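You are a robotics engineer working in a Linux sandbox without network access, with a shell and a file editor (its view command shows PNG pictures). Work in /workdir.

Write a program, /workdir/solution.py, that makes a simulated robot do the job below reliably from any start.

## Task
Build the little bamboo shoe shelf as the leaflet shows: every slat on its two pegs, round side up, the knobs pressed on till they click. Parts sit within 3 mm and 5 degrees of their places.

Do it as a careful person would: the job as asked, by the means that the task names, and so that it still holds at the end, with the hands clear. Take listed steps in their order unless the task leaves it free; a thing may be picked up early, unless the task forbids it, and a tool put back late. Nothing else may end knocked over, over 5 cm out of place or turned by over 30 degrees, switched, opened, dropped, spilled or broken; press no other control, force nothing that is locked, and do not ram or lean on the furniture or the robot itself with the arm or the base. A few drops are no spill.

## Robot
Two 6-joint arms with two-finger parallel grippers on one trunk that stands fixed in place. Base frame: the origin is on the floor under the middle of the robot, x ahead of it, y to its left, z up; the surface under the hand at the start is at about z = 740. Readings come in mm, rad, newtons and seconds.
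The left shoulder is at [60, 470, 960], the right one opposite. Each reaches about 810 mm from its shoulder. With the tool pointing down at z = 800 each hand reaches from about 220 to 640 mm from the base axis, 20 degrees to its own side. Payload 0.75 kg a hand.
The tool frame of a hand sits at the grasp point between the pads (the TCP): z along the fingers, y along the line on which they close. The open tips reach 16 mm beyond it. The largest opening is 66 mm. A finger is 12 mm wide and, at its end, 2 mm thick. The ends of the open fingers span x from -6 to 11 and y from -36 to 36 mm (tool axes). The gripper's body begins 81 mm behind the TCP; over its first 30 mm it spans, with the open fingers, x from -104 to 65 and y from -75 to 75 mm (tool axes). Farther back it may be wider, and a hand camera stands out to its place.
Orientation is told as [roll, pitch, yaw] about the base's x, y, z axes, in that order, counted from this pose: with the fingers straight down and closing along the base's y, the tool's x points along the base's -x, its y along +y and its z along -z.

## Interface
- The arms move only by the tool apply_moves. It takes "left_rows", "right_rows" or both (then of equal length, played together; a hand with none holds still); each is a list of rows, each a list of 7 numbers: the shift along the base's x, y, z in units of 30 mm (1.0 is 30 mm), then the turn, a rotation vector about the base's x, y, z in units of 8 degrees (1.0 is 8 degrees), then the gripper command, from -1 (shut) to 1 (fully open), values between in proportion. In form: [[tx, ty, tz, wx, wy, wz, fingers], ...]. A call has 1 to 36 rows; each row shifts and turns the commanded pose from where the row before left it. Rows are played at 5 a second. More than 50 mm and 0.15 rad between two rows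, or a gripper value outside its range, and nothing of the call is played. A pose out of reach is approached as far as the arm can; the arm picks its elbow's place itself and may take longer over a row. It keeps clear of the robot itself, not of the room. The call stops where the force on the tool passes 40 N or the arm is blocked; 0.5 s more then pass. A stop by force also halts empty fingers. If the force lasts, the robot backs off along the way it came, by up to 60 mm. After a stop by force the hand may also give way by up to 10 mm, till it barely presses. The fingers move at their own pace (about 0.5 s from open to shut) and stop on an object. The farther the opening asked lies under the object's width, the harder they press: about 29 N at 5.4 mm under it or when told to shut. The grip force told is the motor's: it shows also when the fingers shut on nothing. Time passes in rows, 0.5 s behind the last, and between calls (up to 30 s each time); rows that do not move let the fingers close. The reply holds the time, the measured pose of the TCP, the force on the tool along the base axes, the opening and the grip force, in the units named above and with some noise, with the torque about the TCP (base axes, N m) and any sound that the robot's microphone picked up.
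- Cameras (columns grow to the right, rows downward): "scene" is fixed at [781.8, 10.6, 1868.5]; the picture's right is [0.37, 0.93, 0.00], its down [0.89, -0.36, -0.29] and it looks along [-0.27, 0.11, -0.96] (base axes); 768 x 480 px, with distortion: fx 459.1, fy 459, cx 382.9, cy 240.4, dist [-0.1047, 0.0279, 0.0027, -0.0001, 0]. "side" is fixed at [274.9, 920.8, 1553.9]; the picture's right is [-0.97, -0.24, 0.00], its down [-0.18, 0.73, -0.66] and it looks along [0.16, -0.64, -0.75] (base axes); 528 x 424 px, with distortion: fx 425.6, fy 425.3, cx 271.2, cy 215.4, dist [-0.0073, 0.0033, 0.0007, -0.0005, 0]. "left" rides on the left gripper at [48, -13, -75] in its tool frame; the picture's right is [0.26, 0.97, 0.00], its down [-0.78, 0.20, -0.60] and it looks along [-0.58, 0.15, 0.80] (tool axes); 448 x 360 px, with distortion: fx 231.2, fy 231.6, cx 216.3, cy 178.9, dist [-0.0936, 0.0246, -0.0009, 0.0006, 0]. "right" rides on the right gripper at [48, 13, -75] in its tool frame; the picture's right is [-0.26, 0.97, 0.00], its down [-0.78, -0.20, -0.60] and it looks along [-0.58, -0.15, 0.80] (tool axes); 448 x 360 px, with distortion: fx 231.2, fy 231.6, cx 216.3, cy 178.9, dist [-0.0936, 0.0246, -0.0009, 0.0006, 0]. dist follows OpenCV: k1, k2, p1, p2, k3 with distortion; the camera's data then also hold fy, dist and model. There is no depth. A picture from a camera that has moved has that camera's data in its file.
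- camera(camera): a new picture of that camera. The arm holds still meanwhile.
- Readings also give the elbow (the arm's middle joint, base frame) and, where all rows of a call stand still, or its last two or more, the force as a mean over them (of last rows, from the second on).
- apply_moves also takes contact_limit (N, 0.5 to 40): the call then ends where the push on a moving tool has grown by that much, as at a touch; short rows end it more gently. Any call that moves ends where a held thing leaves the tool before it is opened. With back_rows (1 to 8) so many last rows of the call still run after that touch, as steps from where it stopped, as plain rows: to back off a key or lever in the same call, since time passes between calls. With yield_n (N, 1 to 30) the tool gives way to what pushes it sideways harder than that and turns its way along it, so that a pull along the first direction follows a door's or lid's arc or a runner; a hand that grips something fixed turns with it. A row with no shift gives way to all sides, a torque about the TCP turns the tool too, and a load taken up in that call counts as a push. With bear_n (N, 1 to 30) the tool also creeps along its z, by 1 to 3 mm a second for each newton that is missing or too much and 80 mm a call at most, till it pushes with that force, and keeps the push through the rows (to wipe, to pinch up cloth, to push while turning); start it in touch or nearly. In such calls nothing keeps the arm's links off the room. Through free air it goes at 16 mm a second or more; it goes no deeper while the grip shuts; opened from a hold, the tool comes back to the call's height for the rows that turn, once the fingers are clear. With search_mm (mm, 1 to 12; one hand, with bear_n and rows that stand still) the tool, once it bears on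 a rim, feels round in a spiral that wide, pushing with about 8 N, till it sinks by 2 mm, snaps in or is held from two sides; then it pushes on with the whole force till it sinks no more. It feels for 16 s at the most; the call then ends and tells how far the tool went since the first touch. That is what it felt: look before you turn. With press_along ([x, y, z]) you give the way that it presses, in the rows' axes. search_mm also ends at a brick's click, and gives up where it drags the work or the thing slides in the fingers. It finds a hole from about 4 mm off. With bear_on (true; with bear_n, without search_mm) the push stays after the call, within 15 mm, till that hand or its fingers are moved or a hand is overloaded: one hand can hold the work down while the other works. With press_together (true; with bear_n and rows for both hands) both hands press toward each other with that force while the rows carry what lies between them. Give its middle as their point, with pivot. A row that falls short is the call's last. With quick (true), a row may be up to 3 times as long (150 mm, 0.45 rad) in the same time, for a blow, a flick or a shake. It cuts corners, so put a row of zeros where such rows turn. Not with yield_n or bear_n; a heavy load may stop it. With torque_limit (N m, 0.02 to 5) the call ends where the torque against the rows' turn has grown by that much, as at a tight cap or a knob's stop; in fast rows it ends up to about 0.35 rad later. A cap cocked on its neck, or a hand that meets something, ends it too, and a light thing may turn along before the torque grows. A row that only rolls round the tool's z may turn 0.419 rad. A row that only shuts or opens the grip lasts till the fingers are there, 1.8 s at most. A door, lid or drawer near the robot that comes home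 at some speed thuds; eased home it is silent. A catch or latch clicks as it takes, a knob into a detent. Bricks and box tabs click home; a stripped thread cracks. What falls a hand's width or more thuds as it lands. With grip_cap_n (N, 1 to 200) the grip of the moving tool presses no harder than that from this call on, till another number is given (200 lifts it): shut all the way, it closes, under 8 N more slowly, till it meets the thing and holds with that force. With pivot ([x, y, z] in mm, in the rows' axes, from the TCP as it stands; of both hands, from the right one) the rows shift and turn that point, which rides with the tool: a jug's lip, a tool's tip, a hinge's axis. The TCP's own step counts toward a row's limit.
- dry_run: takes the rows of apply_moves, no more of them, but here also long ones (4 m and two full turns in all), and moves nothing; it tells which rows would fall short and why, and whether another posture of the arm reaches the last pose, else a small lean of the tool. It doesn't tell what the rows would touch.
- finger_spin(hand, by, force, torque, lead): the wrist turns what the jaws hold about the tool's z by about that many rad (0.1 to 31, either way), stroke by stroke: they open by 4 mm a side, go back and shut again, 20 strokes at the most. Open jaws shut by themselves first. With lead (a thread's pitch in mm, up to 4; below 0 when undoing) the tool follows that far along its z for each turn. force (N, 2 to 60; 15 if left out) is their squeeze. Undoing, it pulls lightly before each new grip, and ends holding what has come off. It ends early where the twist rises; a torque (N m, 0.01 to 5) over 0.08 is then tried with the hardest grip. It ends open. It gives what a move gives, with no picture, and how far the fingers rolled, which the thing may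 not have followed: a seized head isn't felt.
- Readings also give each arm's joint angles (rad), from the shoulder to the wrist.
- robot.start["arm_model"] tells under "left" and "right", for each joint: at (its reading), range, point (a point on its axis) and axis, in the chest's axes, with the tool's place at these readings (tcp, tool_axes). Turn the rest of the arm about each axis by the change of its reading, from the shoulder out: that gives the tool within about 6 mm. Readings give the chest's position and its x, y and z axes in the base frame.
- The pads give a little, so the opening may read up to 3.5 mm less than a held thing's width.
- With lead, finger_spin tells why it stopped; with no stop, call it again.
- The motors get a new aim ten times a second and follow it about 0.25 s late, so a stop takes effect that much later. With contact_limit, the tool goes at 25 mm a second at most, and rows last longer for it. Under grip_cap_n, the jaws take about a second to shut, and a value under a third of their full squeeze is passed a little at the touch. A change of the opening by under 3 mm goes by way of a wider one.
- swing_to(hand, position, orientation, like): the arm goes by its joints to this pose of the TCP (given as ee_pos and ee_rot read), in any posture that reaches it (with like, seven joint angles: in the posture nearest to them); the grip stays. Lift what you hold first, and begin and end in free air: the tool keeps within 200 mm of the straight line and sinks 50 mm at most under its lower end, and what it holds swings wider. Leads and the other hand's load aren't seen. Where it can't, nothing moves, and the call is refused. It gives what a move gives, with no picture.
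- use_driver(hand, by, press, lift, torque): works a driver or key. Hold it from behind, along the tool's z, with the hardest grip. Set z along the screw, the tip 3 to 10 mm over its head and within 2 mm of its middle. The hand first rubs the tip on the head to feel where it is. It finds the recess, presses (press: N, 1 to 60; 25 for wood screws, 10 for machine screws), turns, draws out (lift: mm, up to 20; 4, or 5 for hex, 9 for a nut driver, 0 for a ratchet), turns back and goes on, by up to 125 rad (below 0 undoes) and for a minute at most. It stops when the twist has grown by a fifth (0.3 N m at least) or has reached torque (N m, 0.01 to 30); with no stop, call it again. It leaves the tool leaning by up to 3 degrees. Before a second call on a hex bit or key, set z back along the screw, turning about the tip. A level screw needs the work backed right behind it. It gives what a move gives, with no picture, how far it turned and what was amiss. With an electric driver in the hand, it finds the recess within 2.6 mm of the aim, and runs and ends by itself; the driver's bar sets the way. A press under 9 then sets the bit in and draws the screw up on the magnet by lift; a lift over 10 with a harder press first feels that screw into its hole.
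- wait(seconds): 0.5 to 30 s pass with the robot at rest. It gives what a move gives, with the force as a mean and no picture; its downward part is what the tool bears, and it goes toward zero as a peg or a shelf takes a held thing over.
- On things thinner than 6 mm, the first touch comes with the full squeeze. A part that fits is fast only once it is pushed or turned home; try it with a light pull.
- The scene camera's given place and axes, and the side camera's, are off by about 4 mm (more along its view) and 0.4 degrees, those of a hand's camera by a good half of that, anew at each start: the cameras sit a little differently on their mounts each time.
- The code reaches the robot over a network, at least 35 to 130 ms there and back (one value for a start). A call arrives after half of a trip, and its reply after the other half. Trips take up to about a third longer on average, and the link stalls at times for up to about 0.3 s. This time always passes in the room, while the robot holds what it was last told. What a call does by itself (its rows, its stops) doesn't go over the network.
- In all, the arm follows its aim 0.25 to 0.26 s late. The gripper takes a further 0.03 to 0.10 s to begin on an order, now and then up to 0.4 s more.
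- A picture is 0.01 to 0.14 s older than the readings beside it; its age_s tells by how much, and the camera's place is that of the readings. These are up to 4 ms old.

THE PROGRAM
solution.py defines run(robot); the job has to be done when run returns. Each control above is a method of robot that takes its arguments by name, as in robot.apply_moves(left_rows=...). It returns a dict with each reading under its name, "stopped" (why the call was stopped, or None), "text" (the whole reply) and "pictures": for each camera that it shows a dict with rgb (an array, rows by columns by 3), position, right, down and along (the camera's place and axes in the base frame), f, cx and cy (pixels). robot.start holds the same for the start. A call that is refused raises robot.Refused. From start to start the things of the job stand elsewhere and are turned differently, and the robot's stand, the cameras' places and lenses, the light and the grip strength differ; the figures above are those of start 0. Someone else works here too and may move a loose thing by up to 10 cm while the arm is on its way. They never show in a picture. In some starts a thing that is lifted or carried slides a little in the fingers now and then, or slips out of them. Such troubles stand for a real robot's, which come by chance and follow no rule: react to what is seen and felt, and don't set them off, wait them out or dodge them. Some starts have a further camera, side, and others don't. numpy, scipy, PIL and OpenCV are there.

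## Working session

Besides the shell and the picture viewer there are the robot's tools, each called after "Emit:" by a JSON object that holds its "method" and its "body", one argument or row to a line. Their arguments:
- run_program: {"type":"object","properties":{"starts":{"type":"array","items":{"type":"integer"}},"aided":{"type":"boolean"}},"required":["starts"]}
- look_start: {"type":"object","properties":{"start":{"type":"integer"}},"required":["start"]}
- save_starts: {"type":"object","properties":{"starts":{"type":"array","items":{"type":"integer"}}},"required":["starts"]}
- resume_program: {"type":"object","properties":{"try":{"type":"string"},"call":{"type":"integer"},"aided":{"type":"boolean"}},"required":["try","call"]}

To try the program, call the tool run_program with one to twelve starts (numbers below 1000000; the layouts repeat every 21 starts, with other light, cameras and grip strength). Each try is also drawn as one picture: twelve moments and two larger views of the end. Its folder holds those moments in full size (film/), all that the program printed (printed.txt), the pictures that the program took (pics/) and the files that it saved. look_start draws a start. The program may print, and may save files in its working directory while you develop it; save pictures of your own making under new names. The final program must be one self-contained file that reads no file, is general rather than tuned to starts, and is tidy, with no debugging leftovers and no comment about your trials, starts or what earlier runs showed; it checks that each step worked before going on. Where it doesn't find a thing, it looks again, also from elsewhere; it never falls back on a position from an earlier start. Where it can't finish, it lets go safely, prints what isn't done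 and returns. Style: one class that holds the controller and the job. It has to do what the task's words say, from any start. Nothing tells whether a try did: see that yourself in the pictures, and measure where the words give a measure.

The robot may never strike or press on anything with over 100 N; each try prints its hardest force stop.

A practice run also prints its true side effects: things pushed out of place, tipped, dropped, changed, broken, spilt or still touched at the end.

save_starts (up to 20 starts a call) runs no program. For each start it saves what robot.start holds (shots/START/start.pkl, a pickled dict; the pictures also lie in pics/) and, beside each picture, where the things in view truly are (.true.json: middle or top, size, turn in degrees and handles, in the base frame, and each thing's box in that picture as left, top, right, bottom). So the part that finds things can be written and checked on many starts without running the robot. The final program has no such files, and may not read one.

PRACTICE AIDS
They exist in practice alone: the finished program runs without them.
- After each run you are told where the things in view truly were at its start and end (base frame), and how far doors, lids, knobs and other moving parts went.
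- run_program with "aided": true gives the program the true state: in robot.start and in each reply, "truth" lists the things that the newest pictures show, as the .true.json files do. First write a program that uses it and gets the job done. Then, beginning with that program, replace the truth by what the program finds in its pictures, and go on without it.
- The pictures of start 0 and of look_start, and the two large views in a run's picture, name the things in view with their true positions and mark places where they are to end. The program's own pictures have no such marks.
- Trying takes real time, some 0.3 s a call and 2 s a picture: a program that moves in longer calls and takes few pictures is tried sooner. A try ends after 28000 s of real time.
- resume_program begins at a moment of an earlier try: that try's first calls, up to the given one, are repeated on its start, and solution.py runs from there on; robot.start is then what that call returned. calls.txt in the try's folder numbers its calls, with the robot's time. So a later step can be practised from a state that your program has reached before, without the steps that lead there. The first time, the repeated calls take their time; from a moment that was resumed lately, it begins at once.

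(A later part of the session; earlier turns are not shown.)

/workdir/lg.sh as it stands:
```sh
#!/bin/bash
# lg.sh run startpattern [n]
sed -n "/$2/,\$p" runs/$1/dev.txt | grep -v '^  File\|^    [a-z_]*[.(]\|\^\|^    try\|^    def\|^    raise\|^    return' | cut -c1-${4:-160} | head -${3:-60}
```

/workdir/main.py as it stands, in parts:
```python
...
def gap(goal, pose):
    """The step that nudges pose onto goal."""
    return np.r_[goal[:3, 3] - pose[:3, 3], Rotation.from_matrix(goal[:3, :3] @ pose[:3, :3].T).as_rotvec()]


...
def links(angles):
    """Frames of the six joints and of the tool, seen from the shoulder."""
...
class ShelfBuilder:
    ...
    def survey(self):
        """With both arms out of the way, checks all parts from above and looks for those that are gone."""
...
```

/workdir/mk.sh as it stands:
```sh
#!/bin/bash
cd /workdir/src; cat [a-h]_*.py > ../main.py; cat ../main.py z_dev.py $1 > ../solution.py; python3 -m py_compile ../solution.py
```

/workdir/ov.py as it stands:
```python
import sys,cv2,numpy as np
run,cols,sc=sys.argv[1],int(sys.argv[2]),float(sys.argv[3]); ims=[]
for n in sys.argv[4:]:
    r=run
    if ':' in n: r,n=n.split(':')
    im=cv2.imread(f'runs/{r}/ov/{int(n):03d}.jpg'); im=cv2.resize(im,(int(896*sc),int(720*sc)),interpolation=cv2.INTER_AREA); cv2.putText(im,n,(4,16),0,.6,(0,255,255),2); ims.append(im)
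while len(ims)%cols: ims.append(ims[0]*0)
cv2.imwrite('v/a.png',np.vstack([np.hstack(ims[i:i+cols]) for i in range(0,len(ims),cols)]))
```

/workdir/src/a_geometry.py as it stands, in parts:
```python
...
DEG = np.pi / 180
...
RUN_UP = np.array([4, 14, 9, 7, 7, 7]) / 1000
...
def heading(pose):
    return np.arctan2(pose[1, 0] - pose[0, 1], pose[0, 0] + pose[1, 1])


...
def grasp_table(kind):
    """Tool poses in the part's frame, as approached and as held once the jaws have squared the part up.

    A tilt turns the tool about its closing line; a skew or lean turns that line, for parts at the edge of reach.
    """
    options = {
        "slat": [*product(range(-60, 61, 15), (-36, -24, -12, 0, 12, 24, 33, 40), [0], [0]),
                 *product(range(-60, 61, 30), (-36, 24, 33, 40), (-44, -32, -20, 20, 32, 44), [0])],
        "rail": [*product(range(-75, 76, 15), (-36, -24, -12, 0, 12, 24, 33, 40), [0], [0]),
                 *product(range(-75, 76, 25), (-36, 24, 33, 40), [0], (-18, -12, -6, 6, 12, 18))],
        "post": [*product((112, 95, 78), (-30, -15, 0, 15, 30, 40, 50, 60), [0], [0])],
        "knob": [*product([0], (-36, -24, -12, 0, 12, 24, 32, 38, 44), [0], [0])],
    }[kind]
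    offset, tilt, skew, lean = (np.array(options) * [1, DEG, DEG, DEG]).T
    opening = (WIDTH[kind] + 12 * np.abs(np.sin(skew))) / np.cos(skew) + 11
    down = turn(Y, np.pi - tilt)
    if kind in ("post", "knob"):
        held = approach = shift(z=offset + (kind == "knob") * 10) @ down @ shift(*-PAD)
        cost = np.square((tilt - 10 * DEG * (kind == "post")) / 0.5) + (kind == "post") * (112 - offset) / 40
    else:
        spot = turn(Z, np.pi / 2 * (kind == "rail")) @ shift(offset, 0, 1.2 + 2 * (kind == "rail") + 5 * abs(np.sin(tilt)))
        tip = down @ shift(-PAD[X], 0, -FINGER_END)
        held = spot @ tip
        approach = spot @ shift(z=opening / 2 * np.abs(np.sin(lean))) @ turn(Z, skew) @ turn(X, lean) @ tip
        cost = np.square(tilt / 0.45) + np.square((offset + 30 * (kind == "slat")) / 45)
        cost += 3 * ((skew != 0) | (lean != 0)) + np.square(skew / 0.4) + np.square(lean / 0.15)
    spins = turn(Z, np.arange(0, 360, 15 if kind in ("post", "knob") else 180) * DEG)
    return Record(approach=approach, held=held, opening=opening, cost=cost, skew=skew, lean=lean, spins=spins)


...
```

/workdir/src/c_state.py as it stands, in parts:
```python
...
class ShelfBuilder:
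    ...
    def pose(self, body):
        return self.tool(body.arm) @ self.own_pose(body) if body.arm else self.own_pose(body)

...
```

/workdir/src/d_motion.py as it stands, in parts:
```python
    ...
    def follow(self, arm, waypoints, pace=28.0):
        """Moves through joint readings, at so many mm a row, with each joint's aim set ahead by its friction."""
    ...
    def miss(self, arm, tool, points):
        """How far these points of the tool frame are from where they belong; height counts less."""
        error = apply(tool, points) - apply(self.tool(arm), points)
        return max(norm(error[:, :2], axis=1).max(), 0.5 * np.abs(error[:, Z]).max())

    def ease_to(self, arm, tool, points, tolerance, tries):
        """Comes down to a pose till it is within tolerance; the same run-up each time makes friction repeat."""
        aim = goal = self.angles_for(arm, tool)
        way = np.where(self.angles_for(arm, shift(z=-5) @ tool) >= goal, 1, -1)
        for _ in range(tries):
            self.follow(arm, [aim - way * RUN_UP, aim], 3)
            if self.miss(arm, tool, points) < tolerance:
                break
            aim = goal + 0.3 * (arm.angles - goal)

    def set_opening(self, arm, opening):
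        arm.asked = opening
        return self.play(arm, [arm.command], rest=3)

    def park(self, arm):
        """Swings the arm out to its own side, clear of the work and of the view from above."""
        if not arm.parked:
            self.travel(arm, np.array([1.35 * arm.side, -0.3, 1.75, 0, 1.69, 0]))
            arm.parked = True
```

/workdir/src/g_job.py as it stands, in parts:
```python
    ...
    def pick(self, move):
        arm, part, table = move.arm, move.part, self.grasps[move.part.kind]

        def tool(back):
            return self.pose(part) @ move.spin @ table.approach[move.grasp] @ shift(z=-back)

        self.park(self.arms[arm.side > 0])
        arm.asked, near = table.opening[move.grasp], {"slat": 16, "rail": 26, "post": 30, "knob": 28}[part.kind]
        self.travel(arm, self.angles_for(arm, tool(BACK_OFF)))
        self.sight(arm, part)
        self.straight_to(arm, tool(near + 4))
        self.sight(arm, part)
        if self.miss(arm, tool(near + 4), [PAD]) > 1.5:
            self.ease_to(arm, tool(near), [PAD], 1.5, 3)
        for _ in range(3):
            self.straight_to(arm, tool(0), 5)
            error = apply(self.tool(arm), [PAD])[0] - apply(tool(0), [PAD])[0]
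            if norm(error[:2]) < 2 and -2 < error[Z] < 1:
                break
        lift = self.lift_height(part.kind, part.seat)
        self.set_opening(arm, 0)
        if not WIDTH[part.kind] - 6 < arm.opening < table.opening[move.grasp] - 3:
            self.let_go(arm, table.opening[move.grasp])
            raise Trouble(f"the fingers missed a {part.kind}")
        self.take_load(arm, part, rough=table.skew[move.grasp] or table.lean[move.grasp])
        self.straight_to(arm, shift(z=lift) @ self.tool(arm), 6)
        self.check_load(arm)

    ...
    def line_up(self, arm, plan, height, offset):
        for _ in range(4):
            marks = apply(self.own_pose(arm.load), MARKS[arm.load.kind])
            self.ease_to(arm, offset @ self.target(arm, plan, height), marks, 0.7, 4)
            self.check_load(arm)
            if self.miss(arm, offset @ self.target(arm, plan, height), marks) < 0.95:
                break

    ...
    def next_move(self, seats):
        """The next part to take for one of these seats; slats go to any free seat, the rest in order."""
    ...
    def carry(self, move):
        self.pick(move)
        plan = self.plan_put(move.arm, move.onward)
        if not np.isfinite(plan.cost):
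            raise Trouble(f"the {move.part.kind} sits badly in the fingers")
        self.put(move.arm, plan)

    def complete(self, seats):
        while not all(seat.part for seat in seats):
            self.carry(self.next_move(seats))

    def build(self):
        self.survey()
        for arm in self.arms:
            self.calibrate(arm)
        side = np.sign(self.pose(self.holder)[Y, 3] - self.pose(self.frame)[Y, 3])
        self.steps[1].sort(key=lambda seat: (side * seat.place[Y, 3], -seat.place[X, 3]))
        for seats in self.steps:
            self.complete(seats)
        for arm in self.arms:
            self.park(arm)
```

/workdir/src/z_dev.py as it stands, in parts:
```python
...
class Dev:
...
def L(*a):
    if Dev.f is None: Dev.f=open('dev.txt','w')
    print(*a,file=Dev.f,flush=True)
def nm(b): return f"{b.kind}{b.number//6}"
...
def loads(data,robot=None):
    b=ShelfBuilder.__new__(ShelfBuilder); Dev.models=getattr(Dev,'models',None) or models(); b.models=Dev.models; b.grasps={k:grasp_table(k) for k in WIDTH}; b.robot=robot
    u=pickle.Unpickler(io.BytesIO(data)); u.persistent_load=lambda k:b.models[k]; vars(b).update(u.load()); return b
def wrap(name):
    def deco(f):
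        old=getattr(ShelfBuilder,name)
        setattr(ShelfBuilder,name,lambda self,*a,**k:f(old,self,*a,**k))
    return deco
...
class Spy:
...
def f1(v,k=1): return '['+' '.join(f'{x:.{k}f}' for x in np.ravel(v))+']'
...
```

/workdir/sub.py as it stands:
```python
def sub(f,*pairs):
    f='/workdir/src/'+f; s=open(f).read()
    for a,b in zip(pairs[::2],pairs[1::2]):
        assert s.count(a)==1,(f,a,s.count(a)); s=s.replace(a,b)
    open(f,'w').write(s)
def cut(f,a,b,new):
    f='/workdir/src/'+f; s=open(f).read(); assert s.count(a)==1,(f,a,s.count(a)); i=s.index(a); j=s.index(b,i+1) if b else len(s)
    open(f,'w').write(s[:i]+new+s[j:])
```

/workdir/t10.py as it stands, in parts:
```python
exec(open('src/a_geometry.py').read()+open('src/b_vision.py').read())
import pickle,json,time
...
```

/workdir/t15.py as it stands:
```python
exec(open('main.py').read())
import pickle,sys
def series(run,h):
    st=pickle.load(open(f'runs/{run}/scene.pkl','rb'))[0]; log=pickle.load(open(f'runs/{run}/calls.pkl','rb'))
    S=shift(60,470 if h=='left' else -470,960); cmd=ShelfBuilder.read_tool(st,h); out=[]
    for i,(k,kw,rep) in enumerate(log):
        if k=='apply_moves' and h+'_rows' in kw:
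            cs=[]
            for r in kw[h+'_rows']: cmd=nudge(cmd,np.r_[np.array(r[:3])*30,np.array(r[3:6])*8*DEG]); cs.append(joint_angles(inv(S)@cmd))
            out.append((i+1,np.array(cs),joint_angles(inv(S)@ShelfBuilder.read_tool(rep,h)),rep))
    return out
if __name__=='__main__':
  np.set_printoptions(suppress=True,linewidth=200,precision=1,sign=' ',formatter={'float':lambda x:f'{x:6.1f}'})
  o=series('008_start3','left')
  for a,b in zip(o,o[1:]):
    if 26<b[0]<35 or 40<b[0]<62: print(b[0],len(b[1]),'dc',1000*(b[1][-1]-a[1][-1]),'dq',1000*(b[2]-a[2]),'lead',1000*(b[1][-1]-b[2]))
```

```bash
cd /workdir; ./lg.sh 013_start3 'PICK c184' 62 140 | grep -v ease; grep 'SEAT' runs/013_start3/dev.txt | tail -6
```

```text
PICK c184 post25 at [503 263 747] left cost 5.1 tcp [-8 0 121] tilt 60 skew 0 lean 0 t788
   travel left c184-185 q[-0.67 0.19 2.36 2.28 0.62 -2.64] left [2.3 0.5 -5.1][0.2 -1.2 1.6]
  look#58 c186 left agree 0.96 n8 post25:0.92/0.92/131 1.8s
   sight moved [-0.1 0.0 0.0][0.0 -0.0 -0.0] seat [0.2 -2.6 0.0][-0.0 -0.5 -0.0]
    to c187 [19.8 -2.4 -15.8][0.3 -1.2 1.5] left [0.8 0.1 2.2][-0.1 -0.1 -0.0] F[-6 5 5]
  look#59 c188 left agree 0.90 n8 post25:0.84/0.84/151 1.8s
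   sight moved [-0.0 0.0 0.0][0.0 -0.0 -0.0] seat [0.1 -2.6 0.0][-0.0 -0.6 -0.1]
    to c191 [25.6 -4.2 -13.8][0.0 -0.2 0.1] left [-0.5 -0.0 1.4][-0.0 -0.2 0.2] F[-8 4 4]
   opening 0 c192 -> 22.1 33.4
    to c193 [0.0 0.0 40.0][0.0 0.0 0.0] left [0.9 -1.3 -1.9][-0.3 0.5 0.1] F[-0 -1 -9]
  look#60 c194 left agree 0.87 n5 post25:0.76/0.71/157 2.9s
   load moved [-0.0 0.1 -0.2][0.2 3.2 -0.5] open 22.1
PUT c194 post25 frame[68 -145 18] cost 1.8
   travel left c194-195 q[-1.02 1.06 0.64 0.89 0.63 -1.03] left [2.7 1.5 11.8][-0.3 -0.2 0.7]
  look#61 c196 left agree 1.00 n4 post25:0.83/0.60/159 1.6s
   load moved [-0.3 0.1 0.3][-0.1 -0.1 0.1] open 22.1
    to c197 [4.3 2.0 -6.5][-0.4 -0.1 0.9] left [-1.8 -0.9 1.2][0.4 -0.2 -0.3] F[-8 15 3]
  look#62 c198 left agree 1.00 n4 post25:0.85/0.67/160 1.6s
   load moved [-0.2 0.0 0.2][-0.1 -0.1 -0.1] open 22.1
  look#63 c203 left agree 1.00 n4 post25:0.87/0.67/157 1.7s
   load moved [-0.1 -0.0 0.0][-0.1 0.0 0.0] open 22.1
  look#64 c208 left agree 1.00 n4 post25:0.85/0.62/159 1.5s
   load moved [-0.1 0.0 0.1][-0.2 -0.1 0.1] open 22.1
  look#65 c213 left agree 1.00 n4 post25:0.85/0.62/158 1.9s
   load moved [-0.1 0.0 0.1][-0.1 -0.1 -0.0] open 22.1
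  look#66 c217 left agree 1.00 n4 post25:0.85/0.69/159 1.9s
   load moved [-0.0 -0.0 -0.0][-0.1 0.0 0.1] open 22.1
    to c218 [0.9 0.1 -9.5][-0.5 -0.4 0.1] left [-0.2 2.5 -6.2][0.6 0.5 0.1] F[-3 4 5]
  look#67 c219 left agree 1.00 n4 post25:0.84/0.69/161 1.8s
   load moved [0.0 0.0 0.0][-0.1 -0.0 0.0] open 22.1
   SEAT off [0.8 -3.2 20.1] F[-3 4 5]
    to c220 [0.0 0.0 5.9][0.0 0.0 0.0] left [-1.7 1.6 0.2][0.0 0.2 0.3] F[9 -17 -5]
  look#68 c221 left agree 1.00 n4 post25:0.85/0.69/160 1.6s
   load moved [-0.0 0.0 0.0][-0.0 -0.0 0.0] open 22.1
  look#69 c226 left agree 1.00 n4 post25:0.85/0.69/159 1.7s
   load moved [-0.0 -0.0 -0.0][-0.1 -0.1 -0.1] open 22.1
  look#70 c231 left agree 1.00 n4 post25:0.83/0.62/159 1.7s
   load moved [-0.0 0.0 0.0][-0.1 -0.2 -0.1] open 22.1
    to c232 [0.3 -0.2 -7.1][-0.0 0.1 -0.3] left [-1.5 1.2 -6.4][0.6 0.8 0.3] F[5 -11 7]
  look#71 c233 left agree 1.00 n4 post25:0.83/0.69/160 1.7s
   load moved [-0.0 0.0 0.0][-0.0 0.4 0.0] open 22.1
   SEAT off [1.6 -1.8 20.5] F[5 -11 7]
    to c234 [0.0 0.0 5.5][0.0 0.0 0.0] left [-3.1 -1.0 0.6][-0.1 -0.5 -0.3] F[-2 6 -4]
  look#72 c235 left agree 1.00 n4 post25:0.84/0.69/161 1.6s
   load moved [0.0 0.0 -0.0][-0.1 -0.0 -0.0] open 22.1
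  look#73 c240 left agree 1.00 n4 post25:0.84/0.69/159 1.5s
   load moved [-0.0 -0.0 0.0][-0.1 -0.2 -0.1] open 22.1
    to c241 [0.6 -0.0 -8.7][-0.2 0.3 -0.4] left [-1.7 0.9 -6.3][0.2 0.7 0.5] F[4 -8 7]
  look#74 c242 left agree 1.00 n4 post25:0.85/0.69/160 2.1s
   load moved [-0.1 0.0 0.0][-0.1 0.9 0.2] open 22.1
   SEAT off [1.0 0.1 20.6] F[4 -8 7]
    to c243 [0.0 0.0 5.4][0.0 0.0 0.0] left [-2.4 -0.5 0.1][0.0 -0.4 -0.6] F[2 -3 -3]
  look#75 c244 left agree 1.00 n4 post25:0.84/0.69/160 1.6s
   load moved [-0.0 -0.0 -0.0][0.0 0.1 0.0] open 22.1
   SEAT off [1.0 0.1 20.6] F[4 -8 7]
   SEAT off [-1.6 -3.2 20.8] F[-8 16 5]
   SEAT off [-0.5 -0.5 20.6] F[-1 0 7]
   SEAT off [1.5 -1.9 19.9] F[3 -9 7]
   SEAT off [0.2 -1.5 19.7] F[-6 10 4]
   SEAT off [-0.3 -2.7 19.5] F[3 -6 8]
```

```bash
cd /workdir; python3 ov.py 013_start3 2 0.8 59 60 66 67; ls runs/013_start3/film | tail -3
```

```text
09_619s.png
10_769s.png
11_941s.png
```

View /workdir/v/a.png

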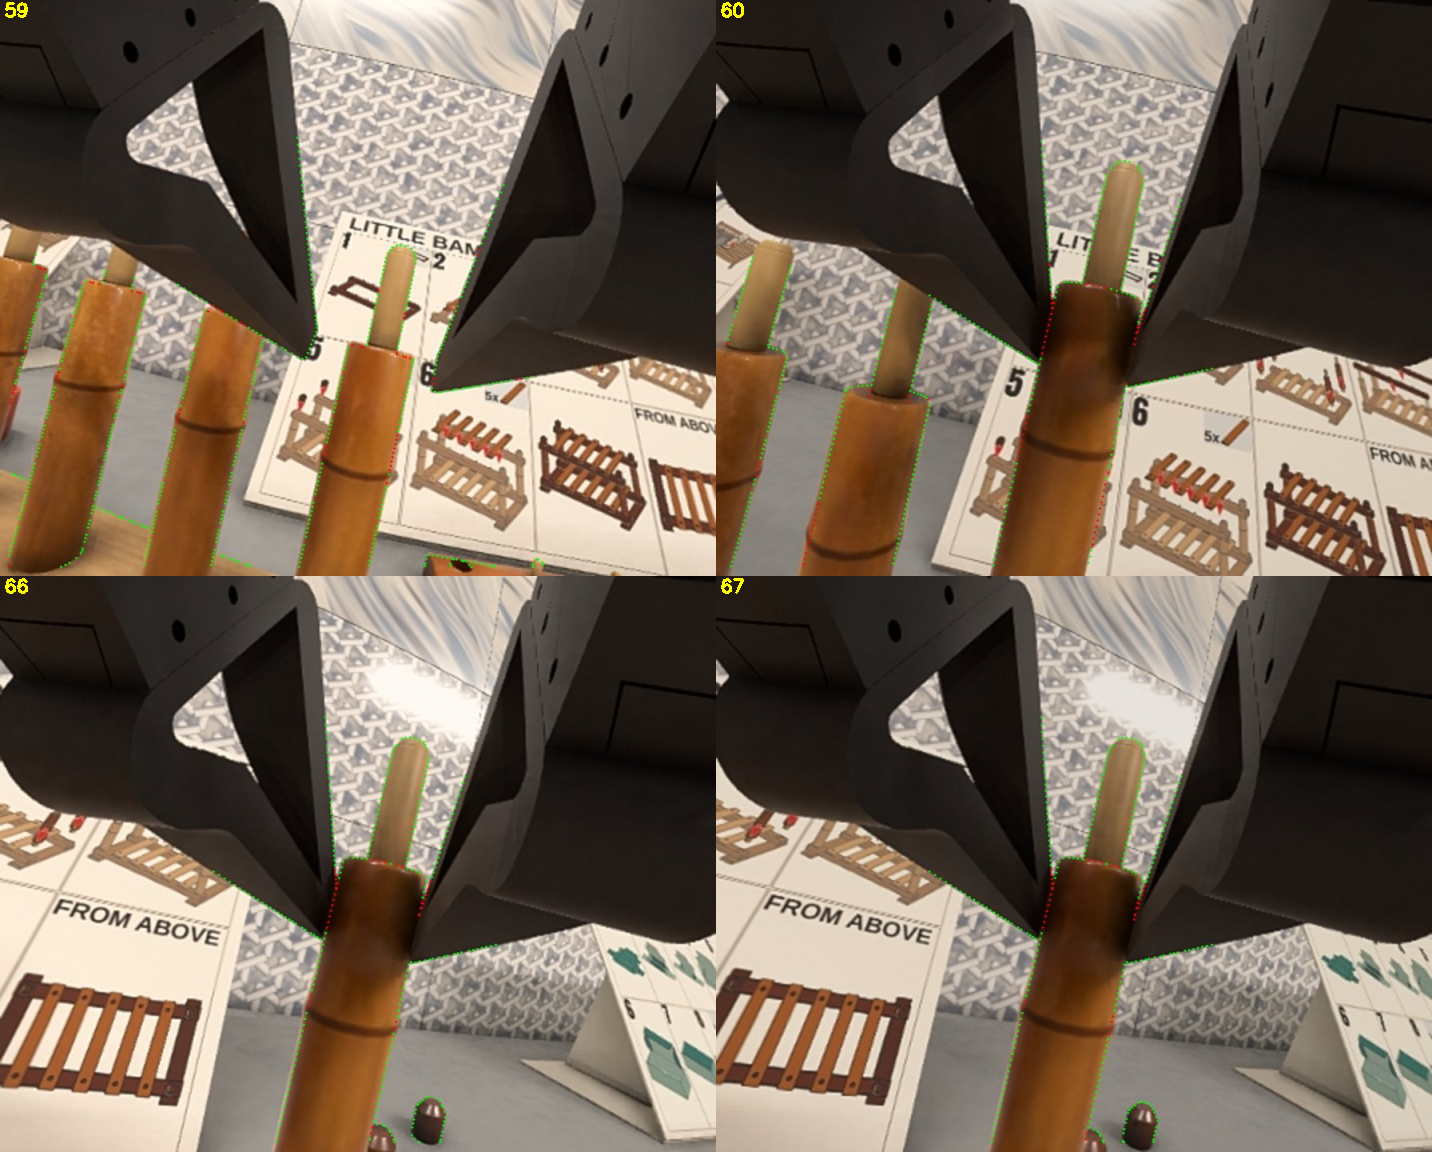

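```bash
cd /workdir; cat > t22.py <<'EOF'
exec(open('t15.py').read().split("if __name__")[0])
np.set_printoptions(suppress=True,linewidth=200,precision=1,sign=' ',formatter={'float':lambda x:f'{x:6.1f}'})
o=series('013_start3','left')
for a,b in zip(o,o[1:]):
    if 158<b[0]<179: print(b[0],len(b[1]),'dc',1000*(b[1][-1]-a[1][-1]),'dq',1000*(b[2]-a[2]),'lead',1000*(b[1][-1]-b[2]))
    if b[0]==170: print(1000*(b[1]-a[1][-1]),b[2])
EOF
python3 t22.py
```

```text
159 12 dc [  -8.4   -3.3   33.3   -3.3  -22.5   -7.5] dq [  -1.9    0.4   19.4   -5.5  -21.0  -11.6] lead [  -2.4   49.5  -71.2    3.7   35.9   10.9]
160 14 dc [  -0.2    0.2   -2.9    1.9    0.3    3.5] dq [  -0.6   -2.4    6.9    1.1   -4.9   10.2] lead [  -1.9   52.2  -80.9    4.5   41.2    4.2]
161 14 dc [   0.2    2.4   -8.6    1.2    4.3   -3.7] dq [  -0.8    2.2  -11.4    1.6   12.9   -8.1] lead [  -0.9   52.4  -78.1    4.0   32.6    8.6]
162 13 dc [   0.8    0.2    0.7    0.1   -5.4    1.9] dq [   3.0   -1.4    9.0    1.3  -13.9    0.7] lead [  -3.2   54.0  -86.3    2.8   41.1    9.8]
164 14 dc [  -1.2    0.4   -6.5   -3.4    5.0    1.3] dq [  -1.5    3.1  -15.2   -2.7   12.0    5.9] lead [  -2.9   51.3  -77.6    2.1   34.1    5.2]
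165 13 dc [  -0.2   -3.2    9.8    0.5   -7.3   -3.7] dq [   3.0   -9.3   21.3   -0.0  -21.2   -2.0] lead [  -6.1   57.4  -89.0    2.5   48.1    3.4]
166 13 dc [  -2.3    4.5   -7.3    0.5    8.7   -2.3] dq [  -5.8    5.5  -12.5    0.5   14.0  -10.0] lead [  -2.5   56.4  -83.9    2.5   42.8   11.1]
167 13 dc [   1.8   -0.1    2.8    0.1   -1.8    4.6] dq [   3.9    5.7  -16.2   -1.4   11.9    6.1] lead [  -4.6   50.6  -64.9    3.9   29.0    9.7]
169 13 dc [  -0.4  -10.0   26.8   -0.0  -19.1    0.7] dq [   0.2  -10.4   38.9   -1.4  -30.1    0.9] lead [  -5.2   51.0  -77.0    5.3   40.1    9.5]
170 14 dc [  -1.1    2.9  -13.3    2.1   10.4   -1.0] dq [  -2.8    0.3  -16.3    5.8   16.6   -2.2] lead [  -3.5   53.7  -74.0    1.6   33.9   10.7]
[[   3.3  -20.0   -7.4    2.9    4.4   -4.9]
 [   6.5  -40.0  -14.8    5.8    8.8   -9.7]
 [   7.1  -42.0  -19.6    7.6   12.4  -11.3]
 [   7.6  -44.0  -24.5    9.4   16.1  -12.8]
 [   8.2  -45.9  -29.3   11.2   19.7  -14.3]
 [   8.8  -47.9  -34.2   13.0   23.4  -15.9]
 [   9.3  -49.8  -39.1   14.8   27.0  -17.4]
 [   6.1  -29.9  -31.6   11.9   22.6  -12.5]
 [   2.8   -9.9  -24.2    9.0   18.2   -7.7]
 [   1.8   -6.7  -21.5    7.3   16.2   -6.0]
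 [   0.8   -3.5  -18.8    5.6   14.3   -4.3]
 [  -0.2   -0.3  -16.0    3.8   12.4   -2.6]
 [  -1.1    2.9  -13.3    2.1   10.4   -1.0]
 [  -1.1    2.9  -13.3    2.1   10.4   -1.0]] [  -0.9    1.0    0.8   -0.0    1.4   -0.9]
171 13 dc [   0.8    1.8   -0.2   -1.9   -1.9    0.3] dq [   1.5    1.2   -2.1   -3.9   -3.7    2.3] lead [  -4.3   54.3  -72.1    3.6   35.7    8.8]
172 13 dc [  -0.3    0.9    1.5    0.8    0.5   -1.2] dq [   3.6    0.8    9.0    5.3   -6.6   -6.4] lead [  -8.1   54.3  -79.6   -0.9   42.8   14.0]
174 14 dc [  -4.8   -3.0   -0.2   -0.9   -0.8   -9.9] dq [  -6.6    0.3   -6.8   -5.5    6.0    7.5] lead [  -6.3   51.0  -73.1    3.8   36.0   -3.4]
175 13 dc [   0.8   -2.9    6.2    3.4   -5.0   -4.7] dq [   1.0   -7.9    6.8    0.4   -4.6   -3.1] lead [  -6.6   56.0  -73.8    6.7   35.6   -5.0]
176 13 dc [   0.0    2.9    0.8    3.1   -1.4   -2.5] dq [   0.1    8.9   -4.8    1.6   -0.4   -7.2] lead [  -6.6   50.0  -68.1    8.2   34.6   -0.4]
177 14 dc [   0.0   -3.6    4.7    1.9   -1.5    2.5] dq [  -2.7   -1.5    1.7    2.5    4.3    0.8] lead [  -3.9   48.0  -65.2    7.6   28.8    1.3]
```

```bash
cd /workdir; cat > t23.py <<'EOF'
exec(open('main.py').read())
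import pickle,sys
np.set_printoptions(suppress=True,linewidth=250,formatter={'float':lambda x:f'{x:.1f}'})
o=pickle.load(open(f'runs/011_start3/id.pkl','rb')); C=np.array([x[1] for x in o]); Q=np.array([x[2] for x in o])
E=np.array([gap(links(q)[-1],links(c)[-1]) for q,c in zip(Q,C)])*[1,1,1,1000,1000,1000]
for a,b in ((0,96),(96,192)):
    e=E[a:b]; az=C[a,0]; R=np.array([[np.cos(az),np.sin(az),0],[-np.sin(az),np.cos(az),0],[0,0,1]]); e=np.c_[e[:,:3]@R.T,e[:,3:]@R.T]
    for j in range(3): print('rtz'[j],e[::2,j])
    for lag in (1,2,4,8,16,32): print(lag,np.sqrt(((e[lag:]-e[:-lag])**2).mean(0)).round(2).tolist())
EOF
python3 t23.py
```

```text
r [-1.4 -1.0 -2.4 -1.3 -2.1 -1.9 -1.0 -1.8 -0.8 -0.6 -1.8 -0.8 -1.3 -1.0 -1.2 -1.7 -2.8 -2.1 -0.8 -2.3 -1.3 -1.7 -2.3 -1.5 -2.6 -2.2 -2.2 -1.9 -1.7 -1.4 -2.1 -2.3 -0.8 -1.2 -1.5 -1.4 -2.6 -1.8 -3.2 -1.2 -1.1 -1.4 -2.0 -2.9 -1.4 -1.5 -2.1 -2.0]
t [-2.8 -1.6 -1.8 -0.3 -0.8 -2.7 -1.7 -0.5 -1.4 -2.2 -2.6 -2.1 -0.3 -0.7 -0.1 -0.8 -1.2 -0.4 -1.5 -1.1 -1.4 -0.6 -0.7 -1.2 -0.1 -0.0 0.3 -0.5 -0.7 0.8 0.7 -0.3 -0.2 1.7 0.6 1.2 1.8 0.9 1.5 -0.1 0.6 -0.4 0.1 0.7 1.4 1.2 -0.3 0.5]
z [6.8 8.9 6.5 6.1 8.5 6.7 4.9 4.6 6.0 7.4 8.4 7.6 5.0 4.7 6.4 6.2 6.0 4.8 5.7 5.4 4.4 2.8 4.1 3.4 2.3 4.3 2.3 1.9 2.0 3.2 2.1 2.4 0.4 1.1 -0.3 0.8 -1.9 0.0 0.5 3.8 4.4 3.9 2.6 2.4 5.3 5.0 4.7 6.0]
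1 [0.7, 0.74, 1.48, 1.77, 3.24, 2.41]
2 [0.75, 0.83, 1.32, 2.45, 3.62, 3.06]
4 [0.79, 0.95, 1.68, 2.1, 3.89, 2.87]
8 [0.83, 0.96, 1.93, 2.41, 3.85, 3.21]
16 [0.79, 1.09, 2.71, 2.36, 3.57, 3.49]
32 [0.91, 1.5, 3.65, 2.66, 3.94, 4.49]
r [-0.4 0.5 -0.8 -1.1 0.1 -1.5 -0.4 -0.4 1.2 -0.2 -1.0 -0.8 -0.6 -1.0 -1.3 -0.9 -0.1 -0.0 -1.0 -1.5 0.2 -0.1 -0.8 -0.9 -0.8 -0.9 -2.0 -1.0 -0.9 -1.2 -0.7 -1.0 -1.1 -1.2 -1.1 -2.1 -1.4 -2.6 -1.4 -1.6 -1.6 -2.2 -2.2 -1.3 -1.4 -1.6 -3.0 -1.4]
t [1.1 -0.2 0.9 0.7 0.4 -1.1 -0.8 2.0 0.5 2.0 0.7 1.0 0.6 0.9 1.3 0.4 1.4 1.4 0.6 0.9 1.1 0.1 0.9 0.9 1.2 2.3 2.6 1.0 1.6 1.0 2.1 1.6 2.6 0.7 1.5 1.7 2.2 1.9 2.0 2.1 1.3 2.1 1.9 2.0 1.6 0.9 2.6 1.5]
z [11.1 10.6 9.5 10.7 10.8 12.2 11.4 10.3 11.6 9.9 9.7 10.4 11.2 11.5 10.1 10.8 10.2 10.6 10.2 9.3 10.0 9.9 9.7 9.5 9.5 10.6 9.4 9.1 8.7 9.6 9.7 9.3 9.1 9.6 10.3 8.9 9.7 9.4 9.9 8.9 10.3 8.9 9.4 10.4 10.7 10.7 10.3 10.7]
1 [0.71, 0.74, 0.81, 2.01, 2.76, 2.33]
2 [0.82, 0.84, 0.74, 2.38, 3.12, 2.68]
4 [0.8, 0.81, 0.8, 2.36, 3.08, 2.64]
8 [0.77, 0.83, 0.8, 2.56, 2.72, 2.3]
16 [0.79, 0.91, 0.85, 2.7, 2.94, 2.52]
32 [0.89, 0.91, 1.16, 2.8, 3.24, 3.1]
```

```bash
cd /workdir; cat > t24.py <<'EOF'
exec(open('main.py').read())
import pickle,sys
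np.set_printoptions(suppress=True,linewidth=250,formatter={'float':lambda x:f'{x:.1f}'})
o=pickle.load(open(f'runs/011_start3/id.pkl','rb')); C=np.array([x[1] for x in o]); Q=np.array([x[2] for x in o])
im=np.full((600,1500,3),255,np.uint8)
for r,(a,b) in enumerate(((0,96),(96,192))):
  for j in range(6):
    c=1000*(C[a:b:2,j]-C[a:b:2,j].mean()); q=1000*(Q[a:b:2,j]-Q[a:b:2,j].mean()); s=100/max(abs(c).max(),abs(q).max())
    cv2.putText(im,f'j{j+1} {100/s:.0f}',(j*250+5,r*300+20),0,.6,(0,0,0),1)
    for k,(x,y) in enumerate(zip(c,q)): cv2.circle(im,(int(j*250+125+x*s),int(r*300+150-y*s)),3,(int(k*5),0,255-k*5),-1)
cv2.imwrite('v/a.png',im)
EOF
python3 t24.py
```

```text
(no output)
```

View /workdir/v/a.png

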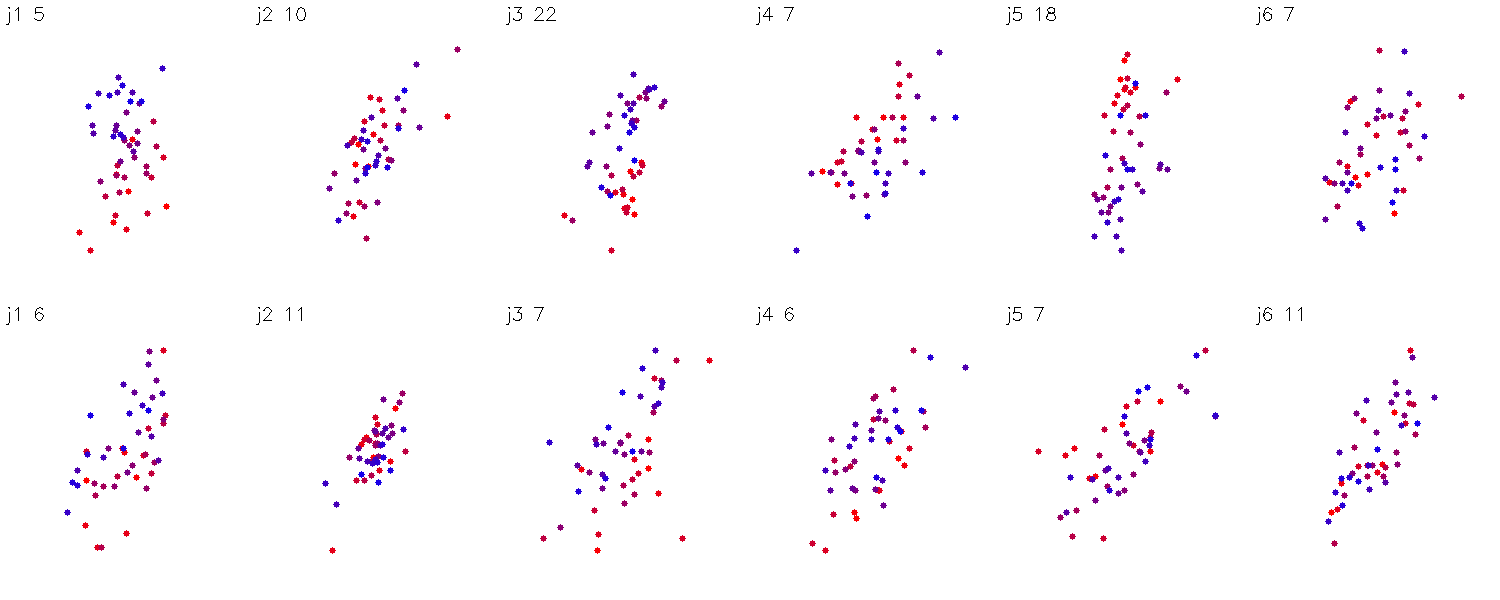

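```bash
cd /workdir; cat > e.py <<'EOF'
from sub import *
sub('a_geometry.py','''[*product((112, 95, 78), (-30, -15, 0, 15, 30, 40, 50, 60), [0], [0])],''',
'''[*product([112], (-58, -45, -30, -15, 0, 10, 19), [0], [0]), *product([95], (0, 12, 24), [0], [0]),
                 *product([78], (12, 24, 32), [0], [0])],''',
'''np.square((tilt - 10 * DEG * (kind == "post")) / 0.5) + (kind == "post") * (112 - offset) / 40''',
'''np.square(tilt / 0.5) + (kind == "post") * (112 - offset) / 40''')
sub('d_motion.py','''        for _ in range(tries):
            self.follow(arm, [aim - way * RUN_UP, aim], 3)''','''        for attempt in range(tries):
            self.follow(arm, [aim - way * RUN_UP, aim], 3)''','aim = goal + 0.3 * (arm.angles - goal)','aim = goal + (attempt + 1) / (attempt + 4) * (arm.angles - goal)',
'0.5 * np.abs(error[:, Z]).max())','0.35 * np.abs(error[:, Z]).max())')
sub('g_job.py','''        for _ in range(4):
            marks''','''        for _ in range(3):
            marks''','marks, 0.7, 4)','marks, 0.9, 4)','marks) < 0.95:','marks) < 1.3:')
cut('g_job.py','    def complete(','    def build','''    def recover(self):
        for arm in self.arms:
            if arm.load:
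                arm.load.lost, arm.load.arm, arm.load = True, None, None
                self.set_opening(arm, 40)
        self.survey()

    def complete(self, seats):
        troubles = 0
        while not all(seat.part for seat in seats):
            try:
                self.carry(self.next_move(seats))
            except Trouble as trouble:
                self.note(trouble)
                troubles += 1
                if troubles > 2 or any(arm.load and arm.opening > 12 for arm in self.arms):
                    raise
                self.recover()

    def note(self, trouble):
        pass

''')
open('src/z_dev.py','a').write('''@wrap('note')
def _(old,self,t): L('TROUBLE',Dev.calls,t)
@wrap('survey')
def _(old,self):
    a={p.number:(p.lost,None if p.lost else self.pose(p)) for p in self.parts}; old(self)
    L('SURVEY',Dev.calls,[(nm(p),'lost' if p.lost else f1([*self.pose(p)[:3,3],heading(self.pose(p))/DEG],0)) for p in self.parts if p.lost or (Dev.calls>9 and (a[p.number][0] or norm(gap(a[p.number][1],self.pose(p))[:3])>3))])
def resume(robot,path,body):
    Dev.calls=int(path[-8:-4]); Dev.n=500
    b=loads(pickle.load(open('/workdir/runs/'+path,'rb')),Spy(robot))
    try: body(b)
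    except Exception: L(traceback.format_exc()); print(traceback.format_exc().splitlines()[-1])
    pickle.dump(Dev.log,open('calls.pkl','wb')); L('real',round(time.time()-Dev.t0),'cpu',round(time.process_time()))
''')
EOF
python3 e.py; cat > rs.sh <<'EOF'
#!/bin/bash
cat > src/x4.py <<EOT
def body(b):
    for seats in b.steps[:${2:-5}]: b.complete(seats)
    for arm in b.arms: b.park(arm)
def run(robot): resume(robot,'$1',body)
EOT
./mk.sh x4.py
EOF
chmod +x rs.sh; ./rs.sh 013_start3/b0184.pkl; sed -n 183,186p runs/013_start3/calls.txt
```

```text
183 529.2 s apply_moves
184 529.3 s camera
185 539.0 s apply_moves
186 539.1 s camera
```

Emit:
{"method": "resume_program", "body": {
  "try": "013_start3",
  "call": 184
}}

```text
start 3: the program ran to its end; ended at 932 s after 145 calls; force stops 0; side effects: br post1 is still touched; picture: runs/014_start3/film.png
truly, at the start (base frame, mm): shelf frame middle [458.0, 24.0, 763.0], turned -90.0 degrees; bamboo slat middle [343.0, 229.0, 744.0], turned -85.0 degrees; bamboo slat middle [329.0, -175.0, 744.0], turned -88.0 degrees; bamboo slat middle [359.0, 280.0, 744.0], turned -86.0 degrees; bamboo slat middle [376.0, -231.0, 744.0], turned -85.0 degrees; bamboo slat middle [357.0, 347.0, 744.0], turned -92.0 degrees; bamboo slat middle [381.0, -399.0, 744.0], turned 96.0 degrees; bamboo slat middle [362.0, 407.0, 744.0], turned -91.0 degrees; bamboo slat middle [324.0, -313.0, 744.0], turned -94.0 degrees; bamboo slat middle [372.0, 495.0, 744.0], turned -99.0 degrees; bamboo slat middle [585.0, -451.0, 744.0], turned 11.0 degrees; top rail middle [281.0, 29.0, 755.0], turned -95.0 degrees; top rail middle [583.0, 35.0, 755.0], turned -90.0 degrees; bamboo post middle [528.0, 424.0, 829.0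], turned -99.0 degrees; bamboo post middle [518.0, 368.0, 829.0], turned -99.0 degrees; bamboo post middle [509.0, 313.0, 829.0], turned -99.0 degrees
truly, at the end (base frame, mm): shelf frame middle [452.0, 16.0, 763.0], turned -87.0 degrees; bamboo slat middle [450.0, 66.0, 780.0], turned -87.0 degrees; bamboo slat middle [458.0, -83.0, 780.0], turned -87.0 degrees; bamboo slat middle [447.0, 116.0, 780.0], turned -87.0 degrees; bamboo slat middle [376.0, -231.0, 744.0], turned -85.0 degrees; bamboo slat middle [453.0, 16.0, 780.0], turned -87.0 degrees; bamboo slat middle [381.0, -399.0, 744.0], turned 96.0 degrees; bamboo slat middle [362.0, 407.0, 744.0], turned -91.0 degrees; bamboo slat middle [324.0, -313.0, 744.0], turned -94.0 degrees; bamboo slat middle [372.0, 495.0, 744.0], turned -99.0 degrees; bamboo slat middle [455.0, -33.0, 780.0], turned 93.0 degrees; top rail middle [281.0, 29.0, 755.0], turned -95.0 degrees; top rail middle [583.0, 35.0, 755.0], turned -90.0 degrees; bamboo post middle [528.0, 424.0, 829.0], turned -99.0 degrees; bamboo post middle [385.0, -118.0, 858.0], turned -52.0 degrees; bamboo post middle [392.0, -140.0, 841.0], turned -166.0 degrees
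<run_path>.Trouble: a post has slipped
```

```bash
cd /workdir; grep 'PICK\|PUT\|SEAT\|seat\|TROU\|SURV\|!!' runs/014_start3/dev.txt | cut -c1-150
```

```text
PICK c184 post25 at [503 263 747] left cost 5.9 tcp [12 0 115] tilt -58 skew 0 lean 0 t638
   sight moved [-0.1 0.1 -0.0][0.0 -0.0 0.1] seat [0.1 -2.7 0.0][-0.0 -0.5 0.0]
   sight moved [-0.0 0.0 -0.0][0.0 -0.0 0.0] seat [0.0 -2.8 0.1][-0.1 -0.5 0.0]
PUT c195 post25 frame[68 -145 18] cost 2.0
   SEAT off [0.4 -2.5 19.3] F[-2 2 3]
   SEAT off [-1.0 3.7 19.3] F[3 -3 5]
   SEAT off [-0.8 -0.2 18.2] F[-8 8 6]
   SEAT off [-0.5 -0.1 2.0] F[-0 2 7]
   sight moved [0.3 0.0 0.4][0.1 -0.3 0.1] seat [0.1 -0.1 0.3][0.1 -0.3 0.0]
PICK c261 post26 at [511 319 747] left cost 1.2 tcp [9 0 120] tilt -30 skew 0 lean 0 t1051
   sight moved [-0.1 0.0 0.1][-0.0 0.1 -0.1] seat [0.1 -2.7 0.3][0.0 -0.5 -0.0]
   sight moved [-0.0 -0.1 0.1][-0.0 0.0 -0.0] seat [-0.0 -2.8 0.3][-0.0 -0.5 -0.0]
PUT c270 post26 frame[-68 -145 18] cost 0.1
   SEAT off [0.5 -1.0 16.8] F[-12 21 -2]
  !! 306 {'stopped': 'stopped in row 27 (left hand): the held thing left the tool; the commanded pose is now the measured one', 'stopped in row 27 (le
TROUBLE 306 the left arm stopped: stopped in row 27 (left hand): the held thing left the tool; the commanded pose is now the measured one
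SURVEY 310 [('post26', 'lost')]
PICK c310 post27 at [520 375 747] left cost 1.2 tcp [9 0 120] tilt -30 skew 0 lean 0 t1329
   sight moved [-0.1 1.8 2.4][0.0 0.2 0.0] seat [-0.0 -0.7 2.7][0.0 -0.2 -0.0]
   sight moved [-0.2 0.1 -0.2][0.2 0.0 0.1] seat [-0.2 -0.6 2.4][0.2 -0.2 0.1]
PUT c319 post27 frame[-68 -145 18] cost 0.0
TROUBLE 329 a post has slipped
    for seats in b.steps[:5]: b.complete(seats)
    self.carry(self.next_move(seats))
    s=p.place.seat; L(f'PUT c{Dev.calls} {nm(arm.load)} {s.name[0]+f1(s.name[1:],0) if s else "table"+f1([*p.place.pose[:2,3],heading(p.place.pose)/DE
```

View /workdir/runs/014_start3/film.png

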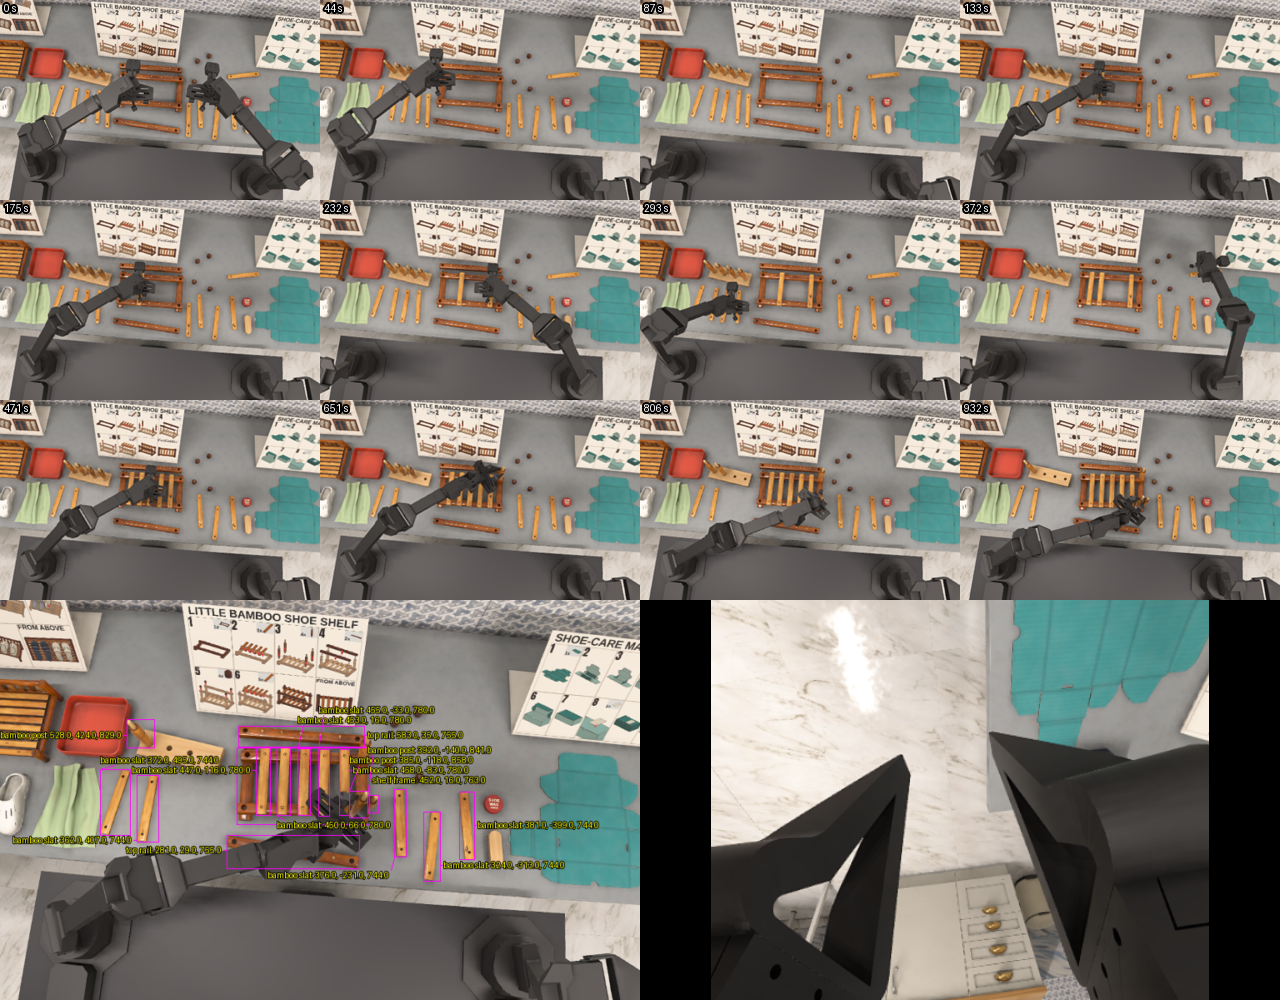

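```bash
cd /workdir; ./lg.sh 014_start3 'PUT c270' 48 150; python3 ov.py 014_start3 3 0.6 503 505 509 522 526 528
```

```text
PUT c270 post26 frame[-68 -145 18] cost 0.1
   travel left c270-271 q[-1.11 0.91 0.66 0.18 1.11 2.77] left [1.5 2.0 9.3][-0.2 -0.7 0.6]
  look#527 c272 left agree 0.96 n11 post26:0.83/0.64/60 2.8s
   load moved [0.3 0.2 -0.3][-0.1 0.1 -0.0] open 22.6
    to c273 [3.8 1.4 -7.4][-0.5 -0.6 0.7] left [-2.6 -1.5 5.3][-0.4 -0.2 -0.3] F[12 -25 0]
  look#528 c274 left agree 0.96 n11 post26:0.75/0.62/59 2.1s
   load moved [0.1 0.1 -0.1][-0.0 0.0 -0.1] open 22.6
    ease c274-278 [-0.5 -3.1 -0.9]>[-2.3 3.3 -6.2][-0.6 0.0 4.4][0.8 -0.3 2.7][-0.9 0.9 -4.9][0.3 0.2 -0.3]
  look#529 c279 left agree 0.96 n11 post26:0.87/0.74/55 3.1s
   load moved [0.3 0.3 -0.1][-0.8 2.2 0.8] open 22.6
    ease c279-281 [0.8 -0.8 -3.6]>[-0.6 0.9 -0.1][-0.1 0.9 -0.3][-0.1 -0.3 -0.2]
  look#530 c282 left agree 0.95 n11 post26:0.90/0.72/60 2.4s
   load moved [0.0 -0.0 -0.0][-0.4 0.4 0.7] open 22.6
    ease c282-285 [1.6 -0.9 0.9]>[0.0 0.6 4.1][-1.8 0.1 -1.9][0.9 -0.1 -0.1][0.1 0.1 -0.1]
  look#531 c286 left agree 0.97 n11 post26:0.87/0.61/60 2.1s
   load moved [-0.0 -0.1 0.1][-0.3 1.2 0.5] open 22.6
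    to c287 [2.6 -2.0 -7.0][0.8 0.9 0.5] left [-2.0 1.8 -4.3][0.6 0.2 0.6] F[-12 21 -2]
  look#532 c288 left agree 0.96 n11 post26:0.89/0.69/55 2.7s
   load moved [0.1 0.1 0.0][0.1 0.2 -0.0] open 22.6
   SEAT off [0.5 -1.0 16.8] F[-12 21 -2]
    to c289 [0.0 0.0 9.2][0.0 0.0 0.0] left [-1.5 0.6 6.7][-0.2 -0.3 -0.3] F[-3 5 -2]
  look#533 c290 left agree 0.96 n11 post26:0.86/0.65/59 2.2s
   load moved [-0.0 0.0 0.0][0.0 0.4 -0.1] open 22.4
    ease c290-294 [0.8 -1.4 2.6]>[-2.9 2.0 -13.2][-0.6 1.2 -7.0][1.5 -0.3 4.4][0.1 0.9 0.4][0.0 -0.0 -0.3]
  look#534 c295 left agree 0.96 n10 post26:0.90/0.60/60 2.0s
   load moved [0.0 0.0 -0.1][-0.0 1.8 -0.1] open 22.4
    ease c295-299 [2.3 -0.8 1.1]>[0.7 -0.5 1.3][-3.2 1.1 -20.0][-1.8 0.3 -5.0][-1.3 -0.4 -6.6][0.5 0.2 -0.0]
  look#535 c300 left agree 0.94 n11 post26:0.87/0.54/63 2.7s
   load moved [0.2 0.2 -0.2][0.4 1.5 -0.8] open 22.3
    ease c300-304 [0.8 -1.8 -5.9]>[2.0 -3.2 0.4][3.1 -3.8 0.6][3.1 -4.4 0.8][3.3 -3.6 0.9][0.2 0.3 0.1]
  look#536 c305 left agree 0.95 n11 post26:0.88/0.69/77 2.6s
   load moved [0.6 -0.1 -0.3][0.6 4.1 0.3] open 22.4
  !! 306 {'stopped': 'stopped in row 27 (left hand): the held thing left the tool; the commanded pose is now the measured one', 'stopped in row 27 (le
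TROUBLE 306 the left arm stopped: stopped in row 27 (left hand): the held thing left the tool; the commanded pose is now the measured one
   opening 40 c307 -> 39.8 0.0
   travel left c307-309 q[1.35 -0.30 1.75 0.00 1.69 0.00] left [-1.3 7.4 -21.3][2.6 -1.2 -0.2]
  look#537 c310 scene agree 0.97 n21  2.4s
SURVEY 310 [('post26', 'lost')]
PICK c310 post27 at [520 375 747] left cost 1.2 tcp [9 0 120] tilt -30 skew 0 lean 0 t1329
   travel left c310-311 q[0.07 0.54 1.37 -0.52 1.43 -1.18] left [2.7 -3.5 9.7][-0.8 -1.4 0.1]
  look#538 c312 left agree 0.87 n7 post27:0.86/0.64/78 3.7s
   sight moved [-0.1 1.8 2.4][0.0 0.2 0.0] seat [-0.0 -0.7 2.7][0.0 -0.2 -0.0]
    to c313 [1.8 -14.1 -4.5][-0.8 -1.5 0.1] left [-0.8 2.5 -1.7][-0.0 0.0 0.1] F[13 1 -2]
  look#539 c314 left agree 0.84 n7 post27:0.75/0.71/75 3.4s
   sight moved [-0.2 0.1 -0.2][0.2 0.0 0.1] seat [-0.2 -0.6 2.4][0.2 -0.2 0.1]
    to c315 [-3.0 -16.3 -30.3][0.0 -0.0 0.2] left [0.6 2.0 -1.0][0.3 -0.0 0.1] F[-4 1 2]
    to c316 [0.6 2.0 -1.0][0.3 -0.0 0.1] left [-1.2 -0.0 0.1][-0.2 -0.0 -0.5] F[-12 0 2]
   opening 0 c317 -> 22.2 33.1
```

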